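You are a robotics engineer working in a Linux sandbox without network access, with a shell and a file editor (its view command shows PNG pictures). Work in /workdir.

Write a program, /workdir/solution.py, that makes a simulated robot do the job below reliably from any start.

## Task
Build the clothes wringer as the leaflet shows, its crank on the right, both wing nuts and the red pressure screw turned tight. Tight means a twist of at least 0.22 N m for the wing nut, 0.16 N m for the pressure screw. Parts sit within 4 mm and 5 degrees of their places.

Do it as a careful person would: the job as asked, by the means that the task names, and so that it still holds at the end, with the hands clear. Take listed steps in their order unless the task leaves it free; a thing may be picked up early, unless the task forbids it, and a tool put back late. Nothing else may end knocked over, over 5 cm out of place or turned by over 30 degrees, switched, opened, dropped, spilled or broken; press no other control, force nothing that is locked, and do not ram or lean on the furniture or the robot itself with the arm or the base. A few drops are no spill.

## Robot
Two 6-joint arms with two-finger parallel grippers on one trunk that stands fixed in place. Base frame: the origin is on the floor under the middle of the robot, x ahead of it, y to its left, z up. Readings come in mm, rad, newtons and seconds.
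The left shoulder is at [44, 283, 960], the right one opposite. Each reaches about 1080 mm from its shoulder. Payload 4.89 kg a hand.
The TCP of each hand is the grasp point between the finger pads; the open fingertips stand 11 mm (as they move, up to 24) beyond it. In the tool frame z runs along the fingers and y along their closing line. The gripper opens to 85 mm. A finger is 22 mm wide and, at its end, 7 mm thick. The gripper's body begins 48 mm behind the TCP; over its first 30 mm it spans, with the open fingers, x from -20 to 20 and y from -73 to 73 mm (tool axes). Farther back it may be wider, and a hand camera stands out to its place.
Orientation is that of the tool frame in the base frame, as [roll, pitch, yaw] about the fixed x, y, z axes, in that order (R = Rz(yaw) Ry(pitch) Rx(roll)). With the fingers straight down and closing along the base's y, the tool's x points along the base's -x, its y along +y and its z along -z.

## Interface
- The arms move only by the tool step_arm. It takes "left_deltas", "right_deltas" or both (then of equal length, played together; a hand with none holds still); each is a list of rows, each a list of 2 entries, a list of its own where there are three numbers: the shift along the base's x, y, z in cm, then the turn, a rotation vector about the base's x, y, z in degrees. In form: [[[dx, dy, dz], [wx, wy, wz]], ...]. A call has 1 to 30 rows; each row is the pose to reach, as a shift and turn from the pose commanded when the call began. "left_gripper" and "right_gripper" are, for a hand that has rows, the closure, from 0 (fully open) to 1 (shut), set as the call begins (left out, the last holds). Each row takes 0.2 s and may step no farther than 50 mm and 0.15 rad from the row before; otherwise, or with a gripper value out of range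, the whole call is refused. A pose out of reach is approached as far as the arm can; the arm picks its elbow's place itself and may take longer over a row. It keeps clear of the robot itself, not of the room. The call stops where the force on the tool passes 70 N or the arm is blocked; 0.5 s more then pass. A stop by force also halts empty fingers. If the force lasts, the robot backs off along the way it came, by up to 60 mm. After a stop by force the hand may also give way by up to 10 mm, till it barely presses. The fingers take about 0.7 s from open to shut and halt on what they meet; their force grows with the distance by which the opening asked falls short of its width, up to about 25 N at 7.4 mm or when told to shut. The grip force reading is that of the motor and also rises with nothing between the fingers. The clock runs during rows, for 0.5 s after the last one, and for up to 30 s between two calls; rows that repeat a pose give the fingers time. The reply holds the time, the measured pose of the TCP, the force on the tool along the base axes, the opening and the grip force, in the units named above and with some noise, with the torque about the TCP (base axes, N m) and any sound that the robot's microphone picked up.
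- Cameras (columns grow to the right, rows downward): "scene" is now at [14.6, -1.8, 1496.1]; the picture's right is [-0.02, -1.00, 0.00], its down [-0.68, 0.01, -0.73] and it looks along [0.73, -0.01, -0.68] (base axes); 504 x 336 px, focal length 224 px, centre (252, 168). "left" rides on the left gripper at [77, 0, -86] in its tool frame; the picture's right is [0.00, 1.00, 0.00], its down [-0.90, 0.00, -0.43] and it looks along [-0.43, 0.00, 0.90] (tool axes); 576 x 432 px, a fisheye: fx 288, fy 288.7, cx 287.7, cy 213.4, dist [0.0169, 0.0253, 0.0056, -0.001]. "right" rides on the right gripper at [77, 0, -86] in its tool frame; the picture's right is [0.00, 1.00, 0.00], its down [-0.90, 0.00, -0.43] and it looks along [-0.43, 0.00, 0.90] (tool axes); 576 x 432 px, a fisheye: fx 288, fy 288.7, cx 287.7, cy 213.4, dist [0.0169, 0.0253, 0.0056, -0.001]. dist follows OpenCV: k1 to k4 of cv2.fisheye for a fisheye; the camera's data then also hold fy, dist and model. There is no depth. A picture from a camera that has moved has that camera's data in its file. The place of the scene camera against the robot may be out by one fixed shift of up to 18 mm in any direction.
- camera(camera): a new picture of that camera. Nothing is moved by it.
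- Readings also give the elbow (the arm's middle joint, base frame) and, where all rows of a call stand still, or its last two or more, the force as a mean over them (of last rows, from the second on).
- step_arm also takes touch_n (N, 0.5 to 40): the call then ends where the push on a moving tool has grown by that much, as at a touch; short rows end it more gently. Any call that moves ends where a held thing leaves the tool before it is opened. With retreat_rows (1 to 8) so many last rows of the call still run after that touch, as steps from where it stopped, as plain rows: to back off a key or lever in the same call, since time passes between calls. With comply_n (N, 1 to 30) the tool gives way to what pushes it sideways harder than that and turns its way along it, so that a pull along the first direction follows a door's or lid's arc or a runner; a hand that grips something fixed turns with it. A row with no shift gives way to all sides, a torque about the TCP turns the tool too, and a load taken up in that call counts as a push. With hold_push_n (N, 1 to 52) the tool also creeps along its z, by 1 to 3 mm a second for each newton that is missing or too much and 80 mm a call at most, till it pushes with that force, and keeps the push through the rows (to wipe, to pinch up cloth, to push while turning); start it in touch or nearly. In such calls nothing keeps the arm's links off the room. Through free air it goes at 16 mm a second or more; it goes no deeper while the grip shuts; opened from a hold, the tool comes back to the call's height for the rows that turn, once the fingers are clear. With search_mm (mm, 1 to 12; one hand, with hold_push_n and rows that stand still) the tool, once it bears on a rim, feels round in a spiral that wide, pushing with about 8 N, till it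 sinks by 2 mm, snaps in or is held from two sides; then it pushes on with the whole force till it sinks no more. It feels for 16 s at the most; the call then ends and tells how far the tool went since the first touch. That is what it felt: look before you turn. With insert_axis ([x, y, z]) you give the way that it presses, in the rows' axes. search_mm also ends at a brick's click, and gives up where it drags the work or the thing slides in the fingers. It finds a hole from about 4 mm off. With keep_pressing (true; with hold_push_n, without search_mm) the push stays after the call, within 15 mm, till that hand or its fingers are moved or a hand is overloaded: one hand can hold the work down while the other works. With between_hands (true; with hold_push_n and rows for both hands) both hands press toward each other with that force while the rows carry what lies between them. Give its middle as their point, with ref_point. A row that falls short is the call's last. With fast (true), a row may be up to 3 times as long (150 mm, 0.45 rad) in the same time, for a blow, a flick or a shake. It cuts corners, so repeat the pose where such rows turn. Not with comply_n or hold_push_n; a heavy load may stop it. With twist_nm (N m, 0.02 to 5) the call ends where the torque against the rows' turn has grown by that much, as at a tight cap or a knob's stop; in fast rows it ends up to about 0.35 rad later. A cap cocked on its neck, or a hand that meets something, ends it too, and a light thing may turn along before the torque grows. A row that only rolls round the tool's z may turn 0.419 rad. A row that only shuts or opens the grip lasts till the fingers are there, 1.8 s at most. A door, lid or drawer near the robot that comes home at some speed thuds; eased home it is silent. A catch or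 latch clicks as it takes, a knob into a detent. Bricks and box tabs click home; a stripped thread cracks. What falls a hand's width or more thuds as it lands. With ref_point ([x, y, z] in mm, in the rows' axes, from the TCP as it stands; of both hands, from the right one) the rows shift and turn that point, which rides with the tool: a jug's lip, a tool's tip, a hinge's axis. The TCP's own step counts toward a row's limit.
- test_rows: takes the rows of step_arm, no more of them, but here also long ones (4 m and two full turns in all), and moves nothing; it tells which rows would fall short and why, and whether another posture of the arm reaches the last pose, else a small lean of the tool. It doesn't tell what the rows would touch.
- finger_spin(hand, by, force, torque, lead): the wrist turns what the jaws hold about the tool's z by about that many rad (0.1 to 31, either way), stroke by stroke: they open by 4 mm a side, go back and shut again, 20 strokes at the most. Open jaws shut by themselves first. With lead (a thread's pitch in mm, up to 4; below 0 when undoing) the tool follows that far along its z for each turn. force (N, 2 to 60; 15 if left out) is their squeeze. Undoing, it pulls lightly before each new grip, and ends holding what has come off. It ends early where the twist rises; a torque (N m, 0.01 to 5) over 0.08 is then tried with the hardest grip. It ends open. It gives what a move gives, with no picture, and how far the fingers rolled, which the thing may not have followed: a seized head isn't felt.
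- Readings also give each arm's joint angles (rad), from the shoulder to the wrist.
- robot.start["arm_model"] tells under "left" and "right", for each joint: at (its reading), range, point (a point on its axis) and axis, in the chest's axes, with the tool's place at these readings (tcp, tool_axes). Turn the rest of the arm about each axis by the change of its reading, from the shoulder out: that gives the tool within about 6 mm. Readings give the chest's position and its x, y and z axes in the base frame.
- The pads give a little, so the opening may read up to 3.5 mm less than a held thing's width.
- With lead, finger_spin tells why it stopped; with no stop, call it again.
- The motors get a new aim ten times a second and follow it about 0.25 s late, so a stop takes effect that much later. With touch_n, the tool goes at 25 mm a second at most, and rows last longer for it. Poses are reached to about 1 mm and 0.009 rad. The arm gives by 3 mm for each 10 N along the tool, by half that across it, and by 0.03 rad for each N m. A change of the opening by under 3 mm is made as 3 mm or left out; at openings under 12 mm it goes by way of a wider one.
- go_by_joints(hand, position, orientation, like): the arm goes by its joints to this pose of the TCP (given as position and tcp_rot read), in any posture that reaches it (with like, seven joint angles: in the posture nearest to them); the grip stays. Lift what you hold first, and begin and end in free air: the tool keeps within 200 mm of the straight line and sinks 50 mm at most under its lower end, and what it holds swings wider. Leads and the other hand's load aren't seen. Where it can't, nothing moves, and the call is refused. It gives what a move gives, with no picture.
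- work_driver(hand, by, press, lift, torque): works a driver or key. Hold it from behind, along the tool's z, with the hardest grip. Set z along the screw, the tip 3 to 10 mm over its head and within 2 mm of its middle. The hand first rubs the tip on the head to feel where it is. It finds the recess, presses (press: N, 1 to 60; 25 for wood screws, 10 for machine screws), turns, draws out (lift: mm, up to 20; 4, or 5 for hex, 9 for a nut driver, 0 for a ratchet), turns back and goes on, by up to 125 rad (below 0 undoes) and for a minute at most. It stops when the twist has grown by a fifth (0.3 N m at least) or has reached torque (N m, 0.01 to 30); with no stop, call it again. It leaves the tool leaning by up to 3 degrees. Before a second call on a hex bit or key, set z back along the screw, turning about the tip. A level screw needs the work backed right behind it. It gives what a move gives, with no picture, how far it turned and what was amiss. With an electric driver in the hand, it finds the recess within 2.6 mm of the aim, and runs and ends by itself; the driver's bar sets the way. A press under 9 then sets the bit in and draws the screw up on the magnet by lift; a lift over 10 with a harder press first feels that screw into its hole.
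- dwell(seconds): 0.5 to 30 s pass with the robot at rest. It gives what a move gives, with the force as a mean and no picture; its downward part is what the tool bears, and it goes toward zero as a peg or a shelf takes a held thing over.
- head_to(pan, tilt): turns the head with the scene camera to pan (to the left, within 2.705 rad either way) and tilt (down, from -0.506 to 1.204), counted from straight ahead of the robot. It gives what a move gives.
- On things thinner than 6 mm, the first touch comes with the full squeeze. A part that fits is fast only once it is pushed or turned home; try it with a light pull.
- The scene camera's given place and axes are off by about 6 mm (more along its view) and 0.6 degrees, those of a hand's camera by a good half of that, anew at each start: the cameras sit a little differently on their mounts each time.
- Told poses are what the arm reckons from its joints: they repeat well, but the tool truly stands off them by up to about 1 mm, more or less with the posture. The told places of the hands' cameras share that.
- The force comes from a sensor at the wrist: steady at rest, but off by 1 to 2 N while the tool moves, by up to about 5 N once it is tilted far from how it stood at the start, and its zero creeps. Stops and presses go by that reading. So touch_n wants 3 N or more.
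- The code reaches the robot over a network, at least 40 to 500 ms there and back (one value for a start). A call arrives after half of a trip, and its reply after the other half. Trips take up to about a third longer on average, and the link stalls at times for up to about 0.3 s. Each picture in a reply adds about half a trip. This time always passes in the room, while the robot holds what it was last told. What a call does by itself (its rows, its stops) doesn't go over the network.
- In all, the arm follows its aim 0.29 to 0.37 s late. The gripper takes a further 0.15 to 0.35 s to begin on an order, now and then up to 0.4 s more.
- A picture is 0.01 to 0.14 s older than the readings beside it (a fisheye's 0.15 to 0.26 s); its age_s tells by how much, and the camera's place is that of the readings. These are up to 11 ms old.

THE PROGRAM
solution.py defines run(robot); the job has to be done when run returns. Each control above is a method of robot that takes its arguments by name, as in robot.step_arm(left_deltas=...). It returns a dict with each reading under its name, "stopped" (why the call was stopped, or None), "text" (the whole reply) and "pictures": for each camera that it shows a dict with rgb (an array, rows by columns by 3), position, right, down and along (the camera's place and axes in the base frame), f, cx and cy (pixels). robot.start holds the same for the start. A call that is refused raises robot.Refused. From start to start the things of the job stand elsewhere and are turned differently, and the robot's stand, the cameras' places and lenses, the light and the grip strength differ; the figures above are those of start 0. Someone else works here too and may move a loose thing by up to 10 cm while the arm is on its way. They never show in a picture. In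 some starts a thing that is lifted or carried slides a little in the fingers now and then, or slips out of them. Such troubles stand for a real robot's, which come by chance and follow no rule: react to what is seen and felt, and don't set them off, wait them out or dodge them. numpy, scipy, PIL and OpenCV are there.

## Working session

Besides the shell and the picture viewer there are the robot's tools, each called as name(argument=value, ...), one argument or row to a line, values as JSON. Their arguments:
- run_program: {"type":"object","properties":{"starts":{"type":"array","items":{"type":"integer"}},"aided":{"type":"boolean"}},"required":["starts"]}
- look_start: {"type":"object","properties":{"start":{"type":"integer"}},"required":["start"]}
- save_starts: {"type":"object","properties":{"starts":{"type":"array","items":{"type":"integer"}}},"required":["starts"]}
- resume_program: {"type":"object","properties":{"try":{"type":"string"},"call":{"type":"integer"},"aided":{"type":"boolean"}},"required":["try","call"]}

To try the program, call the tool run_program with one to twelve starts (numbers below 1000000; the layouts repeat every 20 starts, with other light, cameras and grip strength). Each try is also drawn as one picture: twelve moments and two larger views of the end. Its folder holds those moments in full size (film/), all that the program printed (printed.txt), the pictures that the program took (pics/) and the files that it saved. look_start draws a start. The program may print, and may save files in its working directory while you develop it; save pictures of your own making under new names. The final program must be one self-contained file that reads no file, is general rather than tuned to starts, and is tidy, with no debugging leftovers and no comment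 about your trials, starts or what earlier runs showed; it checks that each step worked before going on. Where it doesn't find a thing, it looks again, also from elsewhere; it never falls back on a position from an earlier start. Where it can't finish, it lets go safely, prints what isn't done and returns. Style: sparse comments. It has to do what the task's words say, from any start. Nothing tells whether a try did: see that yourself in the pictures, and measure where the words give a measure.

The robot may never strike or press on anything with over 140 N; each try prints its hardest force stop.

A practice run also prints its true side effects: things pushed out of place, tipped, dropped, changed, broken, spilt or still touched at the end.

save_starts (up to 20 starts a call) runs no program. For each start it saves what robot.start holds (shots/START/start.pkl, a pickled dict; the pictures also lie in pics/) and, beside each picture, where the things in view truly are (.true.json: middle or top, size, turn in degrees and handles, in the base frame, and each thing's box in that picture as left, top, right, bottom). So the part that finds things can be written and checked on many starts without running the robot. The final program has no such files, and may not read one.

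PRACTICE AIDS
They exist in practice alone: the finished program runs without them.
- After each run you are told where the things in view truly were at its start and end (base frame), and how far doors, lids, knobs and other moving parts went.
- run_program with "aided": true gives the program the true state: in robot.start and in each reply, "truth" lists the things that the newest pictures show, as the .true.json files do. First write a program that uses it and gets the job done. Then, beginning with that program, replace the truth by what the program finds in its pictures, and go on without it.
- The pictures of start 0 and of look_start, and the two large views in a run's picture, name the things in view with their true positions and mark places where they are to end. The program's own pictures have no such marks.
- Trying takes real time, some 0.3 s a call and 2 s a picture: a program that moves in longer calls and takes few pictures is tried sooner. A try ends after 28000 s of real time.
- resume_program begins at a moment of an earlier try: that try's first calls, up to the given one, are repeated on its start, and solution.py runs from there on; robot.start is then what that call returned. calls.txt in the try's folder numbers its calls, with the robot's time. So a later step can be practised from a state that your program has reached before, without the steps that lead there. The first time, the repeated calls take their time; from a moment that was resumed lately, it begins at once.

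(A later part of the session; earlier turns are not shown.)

```bash
cd /workdir && cat src/c_vision.py src/d_kin.py
```

```text
# ---------------------------------------------------------------- pictures and model fitting


class View:
    """One picture. play is how far its camera may stand off the told place (mm, rad)."""

    def __init__(self, picture, name, mount=np.eye(4), blockers=(), play=(0.25, 0.0006)):
        axes = np.c_[picture["right"], picture["down"], picture["along"]]
        self.told = pose(picture["position"], Rotation.from_matrix(axes).as_matrix())
        self.T = self.told @ mount
        self.name, self.blockers, self.play = name, list(blockers), play
        self.focal = np.array([picture["f"], picture.get("fy", picture["f"])])
        self.centre = np.array([picture["cx"], picture["cy"]]) - PIXEL_ORIGIN
        self.lens = picture.get("dist")
        self.rgb = np.ascontiguousarray(picture["rgb"], np.uint8)
        self.size = np.array(self.rgb.shape[1::-1])
        self._tensor = None

    @property
    def eye(self):
        return self.T[:3, 3]

    def bent(self, angle):
        k, a2 = self.lens, angle * angle
        return 1 + a2 * (k[0] + a2 * (k[1] + a2 * (k[2] + a2 * k[3])))

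    def project(self, points):
        p = (points - self.eye) @ self.T[:3, :3]
        if self.lens is None:
            scale = 1 / np.maximum(p[..., 2], 1)
        else:
            r = np.hypot(p[..., 0], p[..., 1]) + 1e-9
            angle = np.minimum(np.arctan2(r, p[..., 2]), 1.5)
            scale = angle * self.bent(angle) / r
        return p[..., :2] * scale[..., None] * self.focal + self.centre

    def rays(self, pixels):
        xy = (np.asarray(pixels, float) - self.centre) / self.focal
        z = np.ones(xy.shape[:-1] + (1,))
        if self.lens is not None:
            angle = r = np.linalg.norm(xy, axis=-1, keepdims=True) + 1e-9
            for _ in range(8):
                angle = r / self.bent(angle)
            xy, z = xy * np.sin(angle) / r, np.cos(angle)
        return unit(np.concatenate([xy, z], -1) @ self.T[:3, :3].T)

    def on_level(self, pixels, z):
        rays = self.rays(pixels)
        return self.eye + rays * (z - self.eye[2]) / np.minimum(rays[..., 2:], -1e-3)

    def inside(self, pixels, margin=4):
        framed = np.all((pixels > margin) & (pixels < self.size - 1 - margin), -1)
        return framed & (np.linalg.norm(pixels - self.centre, axis=-1) < 0.56 * self.size[0])

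    def open_to(self, points, others=()):
        """Which points are in the picture and not hidden by the hands or by the other bodies."""
        free = self.inside(self.project(points))
        for shape, T in self.blockers + list(others):
            if free.any():
                back = inv(T)
                free[free] = ~shape.blocks(place(back, self.eye), place(back, points[free]))
        return free

    @property
    def tensor(self):
        """Colour structure tensor at twice the resolution, relative to the brightness."""
        if self._tensor is None:
            image = cv2.resize(self.rgb.astype(np.float32), None, fx=2, fy=2, interpolation=cv2.INTER_CUBIC)
            image = cv2.GaussianBlur(image, (0, 0), 1.1)
            light = 0.4 * cv2.blur(image.mean(2), (9, 9))[..., None] + 50
            gx, gy = (cv2.Sobel(image, -1, *k, scale=25) / light for k in ((1, 0), (0, 1)))
            self._tensor = np.dstack([(gx * gx).mean(2), (gx * gy).mean(2), (gy * gy).mean(2)])
        return self._tensor

    def edge_strength(self, pixels, normals):
        xx, xy, yy = np.moveaxis(sample(self.tensor, 2 * pixels + 0.5), -1, 0)
        across = xx * normals[..., 0] ** 2 + 2 * xy * normals[..., 0] * normals[..., 1] + yy * normals[..., 1] ** 2
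        return np.sqrt(np.maximum(across - 1.5 * (xx + yy - across), 0))

    def edges_of(self, shape, T, others=()):
        """The visible edge points of a body: their index, place, pixel and normal in the picture."""
        index = shape.seen_edges(place(inv(T), self.eye))
        points = place(T, shape.points[index])
        free = self.open_to(points, others)
        index, points = index[free], points[free]
        pixels = self.project(points)
        run = self.project(points + 0.5 * shape.tangents[index] @ T[:3, :3].T) - pixels
        length = np.linalg.norm(run, axis=1)
        keep = length > 0.3 * 0.5 * self.focal[0] / np.linalg.norm(points - self.eye, axis=1)
        normals = run[keep, ::-1] * (1, -1) / length[keep, None]
        return index[keep], points[keep], pixels[keep], normals


PIXEL_ORIGIN = 0.0


def sample(image, pixels):
    flat = pixels.reshape(-1, 2).astype(np.float32)
    padded = np.pad(flat, ((0, -len(flat) % 256 + 256), (0, 0))).reshape(-1, 256, 2)
    values = cv2.remap(image, padded, None, cv2.INTER_LINEAR, borderMode=cv2.BORDER_REPLICATE)
    return values.reshape(len(padded) * 256, -1)[:len(flat)].reshape(pixels.shape[:-1] + image.shape[2:])


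def find_edges(view, pixels, normals, reach):
    """For each point, the offset along its normal to the likeliest edge, and that edge's weight."""
    steps = np.arange(-reach - 0.5, reach + 0.6, 0.5)
    g = view.edge_strength(pixels[:, None] + steps[:, None] * normals[:, None], normals[:, None])
    before, here, after = g[:, :-2], g[:, 1:-1], g[:, 2:]
    merit = (here >= before) * (here > after) * here / (here + 12) * np.exp(-(steps[1:-1] / reach) ** 2)
    best = (np.arange(len(g)), merit.argmax(1))
    a, b, c = before[best], here[best], after[best]
    offsets = steps[1:-1][best[1]] + 0.25 * (a - c) / np.minimum(a - 2 * b + c, -1e-6)
    found = merit[best] > 0
    return np.where(found, offsets, 0), found * b * b / (b * b + 25)


class Body:
    """A shape being fitted. spread: how far it may lie from T (three shifts, three turns) in the given axes."""

    def __init__(self, shape, T, spread=(8, 8, 8, 0.2, 0.2, 0.2), axes=np.eye(3)):
        self.shape, self.T, self.prior = shape, T, T
        self.stiffness = np.kron(np.eye(2), axes[:3, :3]).T / np.array(spread, float)[:, None]
        self.support, self.count, self.doubt = 0.0, 0.0, np.full(6, np.inf)


def fit(bodies, views, others=(), reaches=(5, 3, 2, 1.5), mounts=False):
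    """Moves the bodies, and within their play the cameras, until the model's edges lie on the pictures' edges."""
    names = sorted({v.name for v in views}) if mounts else []
    count = 6 * (len(bodies) + len(views) + len(names))
    block = lambda k: slice(6 * k, 6 * k + 6)
    start = [v.T for v in views]
    x = np.zeros(count)
    lead = 6 * len(bodies)
    stiff = 1 / np.repeat([v.play for v in views] + [(3, 0.006)] * len(names), 3, axis=1).ravel()
    for reach in np.repeat(reaches, 2):
        rows, misses, weights, owners = [], [], [], []
        for j, view in enumerate(views):
            for i, body in enumerate(bodies):
                around = [(b.shape, b.T) for b in bodies if b is not body] + list(others)
                index, points, pixels, normals = view.edges_of(body.shape, body.T, around)
                if not len(index):
                    continue
                offsets, weight = find_edges(view, pixels, normals, reach)
                g = np.stack([((view.project(points + 0.1 * e) - pixels) * normals).sum(1) for e in np.eye(3)], 1) / 0.1
                J = np.zeros((len(index), count))
                J[:, block(i)] = np.c_[g, np.cross(points - body.T[:3, 3], g)]
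                R = view.T[:3, :3]
                J[:, block(len(bodies) + j)] = -np.c_[g @ R, np.cross(points - view.eye, g) @ R]
                if mounts:
                    J[:, block(len(bodies) + len(views) + names.index(view.name))] = J[:, block(len(bodies) + j)]
                share = body.shape.shares[index]
                rows.append(J)
                misses.append(offsets)
                weights.append(weight * share)
                owners.append(np.c_[np.full(len(index), i), share])
        if not rows:
            break
        J, miss, weight, owner = np.vstack(rows), np.concatenate(misses), np.concatenate(weights), np.vstack(owners)
        H0, pull = np.zeros((count, count)), np.zeros(count)
        H0[lead:, lead:], pull[lead:] = np.diag(stiff ** 2), -stiff ** 2 * x[lead:]
        for i, body in enumerate(bodies):
            H0[block(i), block(i)] = body.stiffness.T @ body.stiffness
            pull[block(i)] = H0[block(i), block(i)] @ difference(body.prior, body.T)
        d = np.zeros(count)
        for scale in (reach, reach / 2, reach / 3, reach / 3):
            w = weight / (1 + ((miss - J @ d) / scale) ** 2) ** 2
            H = (J.T * w) @ J + H0
            d = np.linalg.solve(H, J.T @ (w * miss) + pull)
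        x += d
        doubt = np.sqrt(np.diag(np.linalg.inv(H)))
        for i, body in enumerate(bodies):
            mine = owner[:, 0] == i
            body.T, body.doubt, body.count = nudged(body.T, d[block(i)]), doubt[block(i)], owner[mine, 1].sum()
            body.support = (weight * np.exp(-((miss - J @ d) / 0.9) ** 2))[mine].sum() / max(body.count, 1)
        for j, view in enumerate(views):
            own = x[block(len(bodies) + j)]
            if mounts:
                own = own + x[block(len(bodies) + len(views) + names.index(view.name))]
            view.T = start[j] @ nudged(np.eye(4), own)
    return {name: nudged(np.eye(4), x[block(len(bodies) + len(views) + k)]) for k, name in enumerate(names)}
# ---------------------------------------------------------------- kinematics

UPPER_ARM, FOREARM, WRIST_SIDE, WRIST_LINK, HAND = 425.0, 392.0, 134.0, 100.0, 242.0
JOINT_LOW = np.array([-2.9, -1.55, 0.22, -1.05, 0.25, -2.98])
JOINT_HIGH = np.array([2.9, 1.85, 2.75, 4.65, 2.89, 2.98])
DOWN = np.diag([-1.0, 1, -1, 1])
LENS = np.array([77.0, 0, -86])
SIGHT = unit([-0.4311, 0, 0.9023])


def cross(a, b):
    return np.array([a[1] * b[2] - a[2] * b[1], a[2] * b[0] - a[0] * b[2], a[0] * b[1] - a[1] * b[0]])


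class Linkage:
    """One arm in its elbow-up posture; side is 1 on the left and -1 on the right."""

    def __init__(self, side, root):
        self.side, self.root = side, root

    def chain(self, q):
        s = self.side
        out, across = np.array([np.cos(q[0]), -s * np.sin(q[0]), 0]), np.array([s * np.sin(q[0]), np.cos(q[0]), 0])
        way = lambda angle: np.sin(angle) * out + np.cos(angle) * EZ
        elbow = self.root + UPPER_ARM * way(q[1])
        wrist = elbow + FOREARM * way(q[1] + q[2])
        link = way(q[1] + q[2] - q[3] + np.pi / 2)
        z = np.sin(q[4]) * cross(across, link) - s * np.cos(q[4]) * across
        x = -np.cos(q[5]) * link + s * np.sin(q[5]) * cross(z, link)
        bend = wrist - s * WRIST_SIDE * across
        head = bend + WRIST_LINK * link
        return pose(head + HAND * z, np.c_[x, cross(z, x), z]), (elbow, wrist, bend, head, link, s * across)

    def tool(self, q):
        return self.chain(q)[0]

    def joints(self, T, slack=0.0):
        """The joint angles for a tool pose, or None where it is out of reach."""
        s, x, z = self.side, T[:3, 0], T[:3, 2]
        head = T[:3, 3] - HAND * z - self.root
        radius2 = head[0] ** 2 + head[1] ** 2 - WRIST_SIDE ** 2
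        if radius2 < 1e4:
            return None
        azimuth = np.arctan2(head[1], head[0]) + s * np.arctan2(WRIST_SIDE, np.sqrt(radius2))
        out, across = np.array([np.cos(azimuth), np.sin(azimuth), 0]), np.array([-np.sin(azimuth), np.cos(azimuth), 0])
        link = unit(cross(z, across) + 1e-9)
        r, h = (head - WRIST_LINK * link) @ out, head[2] - WRIST_LINK * link[2]
        cosine = (r * r + h * h - UPPER_ARM ** 2 - FOREARM ** 2) / (2 * UPPER_ARM * FOREARM)
        if abs(cosine) > 1:
            return None
        elbow = np.arccos(cosine)
        shoulder = np.arctan2(r, h) - np.arctan2(FOREARM * np.sin(elbow), UPPER_ARM + FOREARM * cosine)
        pitch = shoulder + elbow + np.pi / 2 - np.arctan2(link @ out, link[2])
        q = np.array([-s * azimuth, shoulder, elbow, (pitch + 1.3) % (2 * np.pi) - 1.3,
                      np.arccos(np.clip(-s * (z @ across), -1, 1)),
                      np.arctan2(s * (x @ cross(z, link)), -(x @ link))])
        return q if np.all((q > JOINT_LOW - slack) & (q < JOINT_HIGH + slack)) else None
```

```bash
cd /workdir && cat dev/shapes.py dev/gr.py dev/dv.py dev/m1.py dev/x1.py dev/e1.py
```

```text
from k import *
DIM=dict(
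frame=dict(bx=65,by=128,bz=20,yi=100,yo=116,foot=55,fz=24,sz=50,px=19.5,slot=7.5,s0=68,top=178,ch=2,kx=-66,kz=94,k1=88,k0=66,pegx=-40,pegr=3.5,pegz=112,sx=13.5,sr=3,stz=212,r0=31,r1=36,ry=60,rz=24),
wood=dict(xo=12.5,xi=8.5,y=13,w=7,h=22,g=5.2,gz=10,cz=17,cy=10),
brass=dict(xo=12.5,xi=8.5,y=13,w=7,h=28,g=5.2,gz=9.5,cz=5,cy=10),
nut=dict(r=7,h=9,t=2,x0=6.5,z0=2.5,x1=18.5,z1=11,x2=19,z2=16,x3=17,z3=20,x4=13.5,z4=20.7,x5=10.5,z5=18.5,x6=5.5,z6=9),
screw=dict(r=4.5,l=35,br=9,bz=35,bt=53,hx=25,hy=6,h0=39,h1=51),
roller=dict(r=19,l=82,ch=2.5,cr=7,cl=95,ar=4.5,al=126),
crank=dict(al=130,x0=130,x1=139,aw=8,a0=-8,a1=70,hy=62,h0=139,h1=185,hr=10),
spring=dict(w=7,e0=120,e1=128,ew=12,t=3,fx=98,mx=50,mz=12.5,cz=17,lt=3,cl=8,cw=7.5,c0=15,c1=24),
bar=dict(x=128,y=24,z=20,hx=108,hy=13.5,hr=3.75,ir=12,sr=5),
feed=dict(x=126,y0=-23,y1=23,z=9,ly=-13,lz=21,hx=108,hy=4,hr=4.5),
pan=dict(x=99,y=29,z=15,c=5,bx=96,by=26),
)
class D:
    def __init__(s,d): s.__dict__.update(d)
def frame(d):
    post=[prism([(-d.foot,d.bz),(d.foot,d.bz),(d.foot,d.fz),(d.px,d.sz),(-d.px,d.sz),(-d.foot,d.fz)],1,(d.yi,d.yo)),
      box((-d.px,d.px),(d.yi,d.yo),(d.sz,d.s0)),
      *mirrored(0,prism([(d.slot,d.s0),(d.px,d.s0),(d.px,d.top),(d.slot+d.ch,d.top),(d.slot,d.top-2*d.ch)],1,(d.yi,d.yo))),
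      prism([(-d.px,d.k0),(-d.px,d.kz),(d.kx,d.kz),(d.kx,d.k1)],1,(d.yi,d.yo)),
      rod(2,[(d.kz,d.pegr),(d.pegz-2,d.pegr),(d.pegz,d.pegr-1.5)],(d.pegx,(d.yi+d.yo)/2),12)]
    y=(d.yi+d.yo)/2
    return Shape([box((-d.bx,d.bx),(-d.by,d.by),(0,d.bz)),*mirrored(1,*post),*mirrored(0,box((d.r0,d.r1),(-d.ry,d.ry),(d.bz,d.rz))),
      *[rod(2,[(d.top,d.sr),(d.stz-2,d.sr),(d.stz,d.sr-1)],(-s*d.sx,s*y),12) for s in (1,-1)]],4)
def wood(d):
    return Shape([box((-d.xi,d.xi),(-d.w,d.w),(0,d.gz)),*mirrored(1,box((-d.xi,d.xi),(d.g,d.w),(d.gz,d.h))),
      *mirrored(0,box((d.xi,d.xo),(-d.y,d.y),(0,d.gz)),*mirrored(1,prism([(d.g,d.gz),(d.y,d.gz),(d.y,d.h),(d.cy,d.h),(d.g,d.cz)],0,(d.xi,d.xo))))],1.5)
def brass(d):
    return Shape([box((-d.xi,d.xi),(-d.w,d.w),(d.gz,d.h)),*mirrored(1,box((-d.xi,d.xi),(d.g,d.w),(0,d.gz))),
      *mirrored(0,box((d.xi,d.xo),(-d.y,d.y),(d.gz,d.h)),*mirrored(1,prism([(d.g,d.gz),(d.y,d.gz),(d.y,0),(d.cy,0),(d.g,d.cz)],0,(d.xi,d.xo))))],1.5)
def nut(d):
    w=[(getattr(d,f'x{i}'),getattr(d,f'z{i}')) for i in range(7)]+[(5.5,d.z0)]
    return Shape([rod(2,[(0,d.r),(d.h,d.r)],sides=16),*mirrored(0,prism(w,1,(-d.t,d.t)))],1.5,[(0,0,0,3.2,-1),(0,0,d.h,3.2,1)])
def screw(d):
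    return Shape([rod(2,[(0,d.r-1),(1.5,d.r),(d.bz,d.r)],sides=12),rod(2,[(d.bz,d.br),(d.bt,d.br)],sides=16),box((-d.hx,d.hx),(-d.hy,d.hy),(d.h0,d.h1))],2)
def rollers(d,al=None):
    return [rod(0,[(-d.l,d.r-d.ch),(d.ch-d.l,d.r),(d.l-d.ch,d.r),(d.l,d.r-d.ch)],sides=32),rod(0,[(-d.cl,d.cr),(d.cl,d.cr)],sides=16),rod(0,[(-d.al,d.ar),(al or d.al,d.ar)],sides=12)]
def roller(d): return Shape(rollers(d),4)
def crank(d):
    return Shape(rollers(D(DIM['roller']),d.x0)+[box((d.x0,d.x1),(-d.aw,d.aw),(-d.a1,-d.a0)),rod(0,[(d.x1,5.5),(d.h1-14,d.hr),(d.h1-4,d.hr-1),(d.h1,d.hr-4)],(0,-d.hy),16)],4)
def spring(d):
    path=[(0,d.cz),(d.mx/2,d.cz-(d.cz-d.mz)/4),(d.mx,d.mz),(d.fx,0),(d.e0,0)]
    s=[prism([a,b,(b[0],b[1]+t),(a[0],a[1]+t)],1,(-d.w,d.w)) for a,b,t in zip(path,path[1:],(d.t+d.lt,d.t+d.lt,d.t,d.t))]
    return Shape(mirrored(0,*s,box((d.e0,d.e1),(-d.ew,d.ew),(0,d.t)))+[box((-d.cl,d.cl),(-d.cw,d.cw),(d.c0,d.c1))],3)
def bar(d):
    return Shape([box((-d.x,d.x),(-d.y,d.y),(0,d.z))],4,[(s*d.hx,s*d.hy,z,d.hr,u) for s in (1,-1) for z,u in ((0,-1),(d.z,1))]+[(0,0,d.z,d.ir,1),(0,0,d.z,d.sr,1)])
def feed(d):
    return Shape([box((-d.x,d.x),(d.y0,d.y1),(0,d.z)),box((-d.x,d.x),(d.y0,d.ly),(d.z,d.lz))],4,[(s*d.hx,d.hy,z,d.hr,u) for s in (1,-1) for z,u in ((0,-1),(d.z,1))])
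def pan(d):
    o=lambda x,y,z:[(a*(x-d.c+d.c*np.cos(t)),b*(y-d.c+d.c*np.sin(t)),z) for a in (1,-1) for b in (1,-1) for t in np.radians([0,30,60,90])]
    return Shape([np.array(o(d.x,d.y,d.z)+o(d.bx,d.by,0))],4)
def make(n,**k): return globals()[n](D({**DIM[n],**k}))
DIM['frame'].update(bx=65.7,by=127.5,bz=19.7,yi=101.2,yo=116.7,foot=56,fz=25.5,sz=50,px=19.3,slot=8,s0=68,top=178,ch=2,kx=-66.5,kz=93.7,k1=88,k0=64,pegx=-42,pegr=4,pegz=112,sx=14,sr=3,stz=212,r0=31,r1=37,ry=68,rz=24)
DIM['roller'].update(l=79,cl=93,ch=2); DIM['crank'].update(x0=131,x1=139,h0=139,h1=185,aw=8.5,a0=-9,a1=70,hr=10.5)
DIM['bar'].update(hx=109,hy=14,hr=3.8,sr=5.5); DIM['feed'].update(hx=109,hr=4.8,ly=-12.5); DIM['spring'].update(w=6.7,cw=7,fx=100,mx=48,cz=17.4,c0=15.5,c1=23.5)
DIM['pad']=dict(x=11,t=6.5,l=37.5,r=6,dz=0,dy=0)
def pad(d):
    o=[(s*(d.x-d.r+d.r*np.cos(t)),d.dz-d.r+d.r*np.sin(t)) for s in (1,-1) for t in np.radians([0,22,45,68,90])]+[(d.x,-d.l),(-d.x,-d.l)]
    return Shape([prism(o,1,(d.dy,d.t))],2)
from k import *
def tip(w): return np.sqrt(57.5**2-(w/2-5.7)**2)-33
def hand_shape(w,grow=1.0):
    a,t=w/2,tip(w)
    return Shape(mirrored(1,box((-11-grow,11+grow),(a-grow*0.5,a+7+grow),(t-38,t+grow)),
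       prism([(a+6,t-6),(a+12,t-7),(a+16,t-36),(a+33,t-47),(a+33,t-58),(a+1,t-48),(a+1,t-38)],0,(-14,14)),
       prism([(a,t-44),(a+8,t-37),(a+33,t-47),(70,-85),(62,-95),(6,-80)],0,(-21,21)))+[box((-38,38),(-42,42),(-140,-62))],50)
import sys,pickle; sys.path[:0]=['/workdir/tmp','/workdir/dev','/workdir']
from k import *
import tool
np.set_printoptions(precision=2,suppress=True,linewidth=160)
def Z(d): return turn(EZ,d)
def Y(d): return turn(EY,d)
def X(d): return turn(EX,d)
def cam(v):
    c=dict(position=v.eye,right=v.T[:3,0],down=v.T[:3,1],along=v.T[:3,2],f=v.focal[0],fy=v.focal[1],cx=v.centre[0],cy=v.centre[1],rgb=v.rgb)
    if v.lens is not None: c['dist']=v.lens
    return c
def overlay(v,items,px=400,others=(),pad=12,g=0.7,dots=True):
    """crop round the first item, with model edges"""
    uv=v.project(place(items[0][1],items[0][0].corners))
    lo=np.maximum(uv.min(0)-pad,0).astype(int); hi=np.minimum(uv.max(0)+pad,v.size).astype(int)
    if (hi-lo).min()<4: return np.zeros((10,10,3),np.uint8)
    s=px/(hi-lo).max()
    im=tool.gam(cv2.resize(v.rgb[lo[1]:hi[1],lo[0]:hi[0],::-1],None,fx=s,fy=s,interpolation=cv2.INTER_CUBIC),g)
    for sh,T in items if dots else []:
        i,P,uv,n=v.edges_of(sh,T,[o for o in list(items)+list(others) if o[1] is not T])
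        for p in (uv-lo+0.5)*s-0.5: cv2.circle(im,tuple(np.round(p*16).astype(int)),14,(255,0,255),-1,cv2.LINE_AA,4)
    return im
from dv import *; from shapes import *; from gr import *
def load(f,mount=None):
    r=pickle.load(open(f,'rb')); h=list(r['pictures'])[0]; q=r['reading']
    bl=[(hand_shape(q[k+'_gripper_width']),pose(q[k+'_position'],Rotation.from_euler('xyz',q[k+'_tcp_rot']).as_matrix())) for k in ('left','right')]
    v=View(r['pictures'][h],h,np.eye(4) if mount is None else mount[h],bl); v.hands=dict(zip(('left','right'),[b[1] for b in bl])); v.q=q
    return v
def tune(name,keys,sets,rounds=2,steps=(1.0,0.4),verbose=True):
    """sets: list of (T, views, others); coordinate ascent on edge score"""
    def score(**k):
        sh=make(name,**k); tot=0;n=0
        for T,views,others in sets:
            for v in views:
                i,P,uv,nn=v.edges_of(sh,T,others); g=v.edge_strength(uv,nn); w=sh.shares[i]; tot+=(w*g/(g+12)).sum(); n+=w.sum()
        return tot-0.2*n
    for st in steps:
        for k in keys:
            x=DIM[name][k]; xs=x+st*np.arange(-2,3); s=np.array([score(**{k:a}) for a in xs])
            j=s.argmax()
            if 0<j<4: DIM[name][k]=round(xs[j]+st*0.5*(s[j-1]-s[j+1])/(s[j-1]-2*s[j]+s[j+1]),2)
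            else: DIM[name][k]=round(xs[j],2)
    if verbose: print(name,{k:float(v) for k,v in DIM[name].items()})
if __name__=='__main__':
    import time
    D9='runs/005_start9/'
    vs=[load(D9+n+'.pkl') for n in 'f0 f1 f2 f3 f4 f5 f6 f7 g0 g1 g2 g3 l4 l5 r0 r1'.split()]
    b=Body(make('frame'),shift(789,12,749),(3,3,1,0.002,0.002,0.02)); M={'left':np.eye(4),'right':np.eye(4)}
    for it in range(4):
        for v in vs: v.T=v.told@M[v.name]
        t=time.time(); m=fit([b],vs,reaches=(8,5,3,2) if it==0 else (3,2,1.5),mounts=True); M={k:M[k]@m[k] for k in M}
        print(time.time()-t,difference(b.T,np.eye(4)),b.support,{k:difference(M[k],np.eye(4))*[1,1,1,57,57,57] for k in M})
        if it<3: tune('frame',list(DIM['frame']),[(b.T,vs,[])],steps=(1.0,) if it<2 else (0.4,)); b.shape=make('frame')
    for v in vs: print(difference(inv(M[v.name])@inv(v.told)@v.T,np.eye(4))*[1,1,1,57,57,57])
    pickle.dump((M,b.T,DIM),open('tmp/m1.pkl','wb'))
    cv2.imwrite('tmp/a.png',tool.grid([overlay(vs[i],[(b.shape,b.T)],600) for i in (0,5,7,2,9,11)],3))
import pickle,time
class Arm:
    def __init__(s,robot,side):
        s.robot,s.side=robot,side; k=1 if side=='left' else -1
        s.K=Linkage(k,np.array([60,420*k,960.])); s.take(robot.start)
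    def take(s,r):
        s.r=r; s.T=pose(r[s.side+'_position'],Rotation.from_euler('xyz',r[s.side+'_tcp_rot']).as_matrix())
        s.f=np.array(r[s.side+'_contact_force']); s.m=np.array(r[s.side+'_wrist_torque']); s.w=r[s.side+'_gripper_width']; s.q=np.delete(r[s.side+'_joint angles'],2)
        return r
    def play(s,poses,grip=None,**kw):
        base=s.T
        while poses:
            part,poses=poses[:30],poses[30:]
            rows=[[list(d[:3]/10),list(np.degrees(d[3:]))] for d in (difference(P,base) for P in part)]
            args={s.side+'_deltas':rows}
            if grip is not None: args[s.side+'_gripper']=grip
            r=s.take(s.robot.step_arm(**args,**kw)); base=part[-1]
            extra=[l for l in r['text'].split('\n') if not l.startswith(('left_','right_','chest','head','time','left joints','right joints'))]
            if extra or r['stopped']: print('  >>',r['stopped'],extra)
            if r['stopped'] or 'out of reach' in r['text']: break
        return r
    def line(s,G,mm=35,rad=0.12,hold=1,**kw):
        a,b=apart(G,s.T); n=max(1,int(np.ceil(max(a/mm,np.radians(b)/rad))))
        return s.play([blend(s.T,G,k/n) for k in range(1,n+1)]+[G]*hold,**kw)
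    def by(s,x=0,y=0,z=0,**kw): return s.line(shift(x,y,z)@s.T,**kw)
    def joint(s,G,**kw):
        q=s.K.joints(G,0.1); assert q is not None,G
        q0=s.K.joints(s.T,0.3); Ts=[s.K.tool(q0+(q-q0)*u) for u in np.linspace(0,1,21)]
        m=max(max(a/40,np.radians(b)/0.125) for a,b in (apart(A,B) for A,B in zip(Ts,Ts[1:])))
        n=max(1,int(np.ceil(m*20)))
        return s.play([s.K.tool(q0+(q-q0)*k/n) for k in range(1,n+1)]+[G],**kw)
    def grip(s,g): return s.play([s.T],grip=g)
    def pic(s,name=None):
        r=s.robot.camera(camera=s.side)
        if name:
            r=dict(r); r['reading']={k:v for k,v in s.r.items() if k not in('pictures','truth')}
            pickle.dump(r,open(name+'.pkl','wb'))
        return r
def find(r,name): return [t for t in r['truth'] if t['name']==name]
def Z(d): return turn(EZ,d)
def Y(d): return turn(EY,d)
def X(d): return turn(EX,d)
def run(robot):
    L=Arm(robot,'left'); Q=Arm(robot,'right')
    def show(A,B,name,at,yaw,z,w):
        s=A.K.side
        B.joint(shift(560,-s*330,1020)@DOWN)
        G=shift(at[0],at[1],z)@Z(yaw)@DOWN
        A.joint(shift(0,0,120)@G,grip=w); A.pic(name+'_pre'); A.line(shift(0,0,20)@G); A.line(G,mm=5); print(name,A.f)
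        A.grip(1); print(A.w,A.r[A.side+'_grip_force'],A.f); A.by(z=120); A.pic(name+'_hand')
        P=np.array([600,0,1020.])
        A.joint(shift(*P)@Z(-s*60)@DOWN)
        V=Z(s*50)@Y(-90)@Z(s*90)@DOWN
        d=V[:3,:3]@unit([-0.05,0,1])
        G2=pose(P+[0,0,-22]-75*d-V[:3,:3]@LENS,V[:3,:3])
        B.joint(G2@shift(0,0,-150),grip=1); B.line(G2)
        for k in range(5):
            A.joint(shift(*P)@Z(s*(-130+45*k))@DOWN); B.take(A.r); B.pic(f'{name}{k}')
        B.line(G2@shift(0,0,-150))
        A.joint(shift(0,0,120)@G); A.line(shift(0,0,20)@G); A.line(shift(0,0,0.5)@G,mm=5); A.grip(w); A.by(z=150)
    show(L,Q,'wood',(570,159),-81+90,771+15,0.4)
    show(L,Q,'nut',(605,0),0,770+13,0.5)
    show(Q,L,'brass',(622,-107),1+90,777+15,0.4)
    show(Q,L,'spring',(678,-271),3,773+15,0.6)
```

View /workdir/start0/pics/000_scene.png

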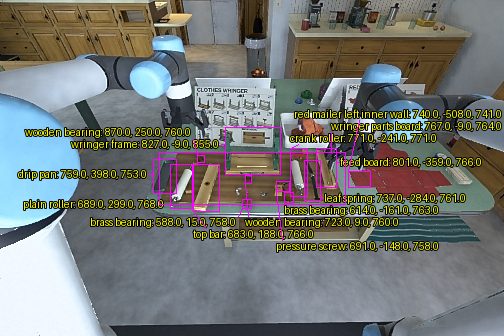

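```bash
cd /workdir && cat tool.py truth.py && python3 truth.py | head -80; ls runs/005_start9 runs/006_start15; ls start0/pics pics
```

```text
import numpy as np,cv2,pickle,glob
def ld(f):
    r=pickle.load(open(f,'rb')); return list(r['pictures'].values())[0]
def proj(c,P):
    P=np.asarray(P,float)-c['position']; x=P@c['right']; y=P@c['down']; z=P@c['along']
    if 'dist' not in c: return np.stack([c['cx']+c['f']*x/z,c['cy']+c['f']*y/z],-1)
    r=np.hypot(x,y)+1e-12; t=np.arctan2(r,z); k=c['dist']; t2=t*t
    d=t*(1+t2*(k[0]+t2*(k[1]+t2*(k[2]+t2*k[3]))))/r
    return np.stack([c['cx']+c['f']*x*d,c['cy']+c['fy']*y*d],-1)
def ray(c,uv):
    uv=np.asarray(uv,float); x=(uv[...,0]-c['cx'])/c['f']; y=(uv[...,1]-c['cy'])/c.get('fy',c['f'])
    if 'dist' in c:
        d=np.hypot(x,y)+1e-12; t=d.copy(); k=c['dist']
        for _ in range(8):
            t2=t*t; t=d/(1+t2*(k[0]+t2*(k[1]+t2*(k[2]+t2*k[3]))))
        x,y,z=x*np.sin(t)/d,y*np.sin(t)/d,np.cos(t)
    else: z=np.ones_like(x)
    v=x[...,None]*c['right']+y[...,None]*c['down']+z[...,None]*c['along']
    return v/np.linalg.norm(v,axis=-1,keepdims=True)
def plane(c,o,u,v,ru,rv_,res):
    a=np.arange(ru[0],ru[1],res*np.sign(ru[1]-ru[0])); b=np.arange(rv_[0],rv_[1],res*np.sign(rv_[1]-rv_[0]))
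    P=np.array(o,float)+a[None,:,None]*np.array(u,float)+b[:,None,None]*np.array(v,float)
    m=proj(c,P).astype(np.float32)
    return cv2.remap(c['rgb'][...,::-1].copy(),m[...,0],m[...,1],cv2.INTER_CUBIC)
def grid(ims,n):
    h=max(i.shape[0] for i in ims); w=max(i.shape[1] for i in ims)
    ims=[cv2.copyMakeBorder(i,0,h-i.shape[0]+2,0,w-i.shape[1]+2,cv2.BORDER_CONSTANT) for i in ims]
    while len(ims)%n: ims.append(ims[0]*0)
    return np.vstack([np.hstack(ims[i:i+n]) for i in range(0,len(ims),n)])
def view(c,at,half,px=600,up=(0,0,1)):
    """virtual pinhole view at a point, +-half mm there"""
    at=np.array(at,float); d=at-c['position']; d/=np.linalg.norm(d)
    up=np.array(up,float)
    if abs(d@up)>0.97: up=np.array([1.,0,0])
    u=np.cross(d,up); u/=np.linalg.norm(u); v=np.cross(d,u)
    h=half if np.ndim(half) else (half,half)
    return plane(c,at,u,v,(-h[0],h[0]),(-h[1],h[1]),2*max(h)/px)
def gam(im,g=0.7): return (255*(im/255.)**g).astype(np.uint8)
def gridded(c,o,u,v,ru,rv_,res,step=10,g=0.7):
    im=gam(plane(c,o,u,v,ru,rv_,res),g); ov=im.copy()
    for a in np.arange(np.ceil(min(ru)/step)*step,max(ru),step):
        x=int(round(abs(a-ru[0])/res)); cv2.line(ov,(x,0),(x,im.shape[0]),(0,0,255) if a==0 else (255,255,255),1); cv2.putText(im,'%g'%a,(x+1,11),0,0.35,(0,255,255),1); cv2.putText(ov,'%g'%a,(x+1,11),0,0.35,(0,255,255),1)
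    for a in np.arange(np.ceil(min(rv_)/step)*step,max(rv_),step):
        y=int(round(abs(a-rv_[0])/res)); cv2.line(ov,(0,y),(im.shape[1],y),(0,0,255) if a==0 else (255,255,255),1); cv2.putText(im,'%g'%a,(1,y-1),0,0.35,(0,255,255),1); cv2.putText(ov,'%g'%a,(1,y-1),0,0.35,(0,255,255),1)
    return cv2.addWeighted(im,0.7,ov,0.3,0)
import json,glob
def things(s):
    out=[]
    for c in ('scene','left','right'):
        for t in json.load(open(f'shots/{s}/pics/000_{c}.true.json'))['things']:
            if not any(o['name']==t['name'] and o.get('centre')==t.get('centre') for o in out): out.append(t)
    return out
if __name__=='__main__':
    names=['wringer parts board','wringer frame','drip pan','wooden bearing','brass bearing','crank roller','plain roller','leaf spring','top bar','feed board','wing nut','pressure screw']
    for n in names:
        print(n)
        for s in range(20):
            print('  ',s,' | '.join(f"{[int(v) for v in t['centre']]} yaw {t['yaw']:.0f} tilt {t['tilt']} z{[int(v) for v in t['foot_top_z']]}" for t in things(s) if t['name']==n))
    for s in range(20):
        print(s,[t['name'] for t in things(s) if t['name'] not in names])
wringer parts board
   0 [767, -9, 764] yaw -90 tilt 0 z[740, 789]
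   1 
   2 
   3 
   4 
   5 
   6 [781, -11, 764] yaw -89 tilt 0 z[740, 789]
   7 [871, 114, 764] yaw -91 tilt 0 z[740, 789]
   8 
   9 [729, 12, 764] yaw -90 tilt 0 z[740, 789]
   10 [877, 104, 764] yaw -89 tilt 0 z[740, 789]
   11 [875, 40, 764] yaw -90 tilt 0 z[740, 789]
   12 
   13 
   14 [782, -46, 764] yaw -89 tilt 0 z[740, 789]
   15 [725, 40, 764] yaw -90 tilt 0 z[740, 789]
   16 
   17 
   18 
   19 
wringer frame
   0 [827, -9, 855] yaw -90 tilt 0 z[749, 961]
   1 [932, 14, 855] yaw -89 tilt 0 z[749, 961]
   2 [785, 92, 855] yaw -91 tilt 0 z[749, 961]
   3 [835, 40, 855] yaw -90 tilt 0 z[749, 961]
   4 [947, -58, 855] yaw -90 tilt 0 z[749, 961]
   5 [985, -140, 855] yaw -91 tilt 0 z[749, 961]
   6 [841, -11, 855] yaw -89 tilt 0 z[749, 961]
   7 [931, 113, 855] yaw -91 tilt 0 z[749, 961]
   8 [948, 54, 855] yaw -90 tilt 0 z[749, 961]
   9 [789, 12, 855] yaw -90 tilt 0 z[749, 961]
   10 [937, 105, 855] yaw -89 tilt 0 z[749, 961]
   11 [935, 40, 855] yaw -90 tilt 0 z[749, 961]
   12 [835, 90, 855] yaw -90 tilt 0 z[749, 961]
   13 [889, 6, 855] yaw -90 tilt 0 z[749, 961]
   14 [842, -45, 855] yaw -89 tilt 0 z[749, 961]
   15 [785, 40, 855] yaw -90 tilt 0 z[749, 961]
   16 [831, 11, 855] yaw -90 tilt 0 z[749, 961]
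   17 [839, -72, 855] yaw -90 tilt 0 z[749, 961]
   18 [841, 43, 855] yaw -90 tilt 0 z[749, 961]
   19 [935, -10, 855] yaw -90 tilt 0 z[749, 961]
drip pan
   0 [759, 398, 753] yaw 0 tilt 11 z[740, 767]
   1 [756, 376, 756] yaw -175 tilt 0 z[749, 764]
   2 [706, 445, 756] yaw -1 tilt 0 z[749, 764]
   3 [783, 425, 756] yaw -19 tilt 0 z[749, 764]
   4 [861, 294, 756] yaw 0 tilt 0 z[749, 764]
   5 [890, 215, 756] yaw -5 tilt 0 z[749, 764]
   6 [753, 373, 756] yaw -20 tilt 0 z[749, 764]
   7 [833, 491, 756] yaw 169 tilt 0 z[749, 764]
   8 [927, 426, 756] yaw 24 tilt 0 z[749, 764]
   9 [785, 361, 756] yaw 5 tilt 0 z[749, 764]
   10 [847, 456, 756] yaw 1 tilt 0 z[749, 764]
   11 [816, 403, 756] yaw 173 tilt 0 z[749, 764]
   12 [750, 442, 756] yaw 0 tilt 0 z[749, 764]
   13 [828, 389, 756] yaw -15 tilt 0 z[749, 764]
   14 [735, 307, 756] yaw 7 tilt 0 z[749, 764]
   15 [728, 393, 756] yaw 179 tilt 0 z[749, 764]
   16 [782, 365, 756] yaw -178 tilt 0 z[749, 764]
   17 [755, 280, 756] yaw 0 tilt 0 z[749, 764]
   18 [712, 432, 756] yaw 19 tilt 0 z[749, 764]
   19 [934, 384, 756] yaw 17 tilt 9 z[740, 772]
wooden bearing
   0 [870, 250, 760] yaw -57 tilt 0 z[749, 771] | [723, 9, 760] yaw 97 tilt 0 z[749, 771]
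   1 [810, 151, 760] yaw 9 tilt 0 z[749, 771] | [832, 27, 760] yaw 168 tilt 0 z[749, 771]
   2 [547, 230, 755] yaw -145 tilt 25 z[740, 771] | [603, 174, 760] yaw -96 tilt 0 z[749, 771]
   3 [591, 211, 751] yaw -110 tilt 0 z[740, 762] | [711, -26, 760] yaw 72 tilt 0 z[749, 771]
   4 [789, 40, 760] yaw -159 tilt 0 z[749, 771] | [786, -119, 760] yaw 52 tilt 0 z[749, 771]
   5 [847, -52, 760] yaw 106 tilt 0 z[749, 771] | [848, -240, 760] yaw -161 tilt 0 z[749, 771]
   6 [664, 75, 760] yaw -133 tilt 0 z[749, 771] | [700, 20, 760] yaw 10 tilt 0 z[749, 771]
   7 [707, -35, 760] yaw -128 tilt 0 z[749, 771] | [719, 203, 760] yaw 152 tilt 0 z[749, 771]
   8 [760, 173, 760] yaw -44 tilt 0 z[749, 771] | [841, 151, 760] yaw -19 tilt 0 z[749, 771]
   9 [659, -41, 760] yaw -142 tilt 0 z[749, 771] | [596, 132, 760] yaw -30 tilt 0 z[749, 771]
   10 [738, 241, 760] yaw 38 tilt 0 z[749, 771] | [782, 80, 760] yaw 61 tilt 0 z[749, 771]
   11 [814, -47, 760] yaw -39 tilt 0 z[749, 771] | [717, 140, 760] yaw 137 tilt 0 z[749, 771]
   12 [590, 71, 751] yaw -94 tilt 0 z[740, 762] | [603, 145, 758] yaw 121 tilt 26 z[740, 775]
   13 [729, 122, 760] yaw -9 tilt 0 z[749, 771] | [771, 25, 760] yaw -130 tilt 0 z[749, 771]
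   14 [606, -40, 756] yaw -180 tilt 29 z[740, 772] | [620, 60, 760] yaw -94 tilt 0 z[749, 771]
   15 [570, 159, 760] yaw -81 tilt 0 z[749, 771] | [543, 34, 751] yaw 64 tilt 0 z[740, 762]
runs/005_start9:
calls.txt
f0.pkl
f1.pkl
f2.pkl
f3.pkl
f4.pkl
f5.pkl
f6.pkl
f7.pkl
film
film.png
g0.pkl
g1.pkl
g2.pkl
g3.pkl
h0.pkl
h1.pkl
l0.pkl
l1.pkl
l10.pkl
l11.pkl
l12.pkl
l13.pkl
l14.pkl
l2.pkl
l3.pkl
l4.pkl
l5.pkl
l6.pkl
l7.pkl
l8.pkl
l9.pkl
pics
printed.txt
r0.pkl
r1.pkl
r10.pkl
r11.pkl
r12.pkl
r13.pkl
r14.pkl
r2.pkl
r3.pkl
r4.pkl
r5.pkl
r6.pkl
r7.pkl
r8.pkl
r9.pkl
solution.py

runs/006_start15:
brass0.pkl
brass1.pkl
brass2.pkl
brass3.pkl
brass4.pkl
brass_hand.pkl
brass_pre.pkl
calls.txt
film
film.png
nut0.pkl
nut1.pkl
nut2.pkl
nut3.pkl
nut4.pkl
nut_hand.pkl
nut_pre.pkl
pics
printed.txt
solution.py
spring0.pkl
spring1.pkl
spring2.pkl
spring3.pkl
spring4.pkl
spring_hand.pkl
spring_pre.pkl
wood0.pkl
wood1.pkl
wood2.pkl
wood3.pkl
wood4.pkl
wood_hand.pkl
wood_pre.pkl
pics:

start0/pics:
000_left.json
000_left.png
000_right.json
000_right.png
000_scene.json
000_scene.png
```

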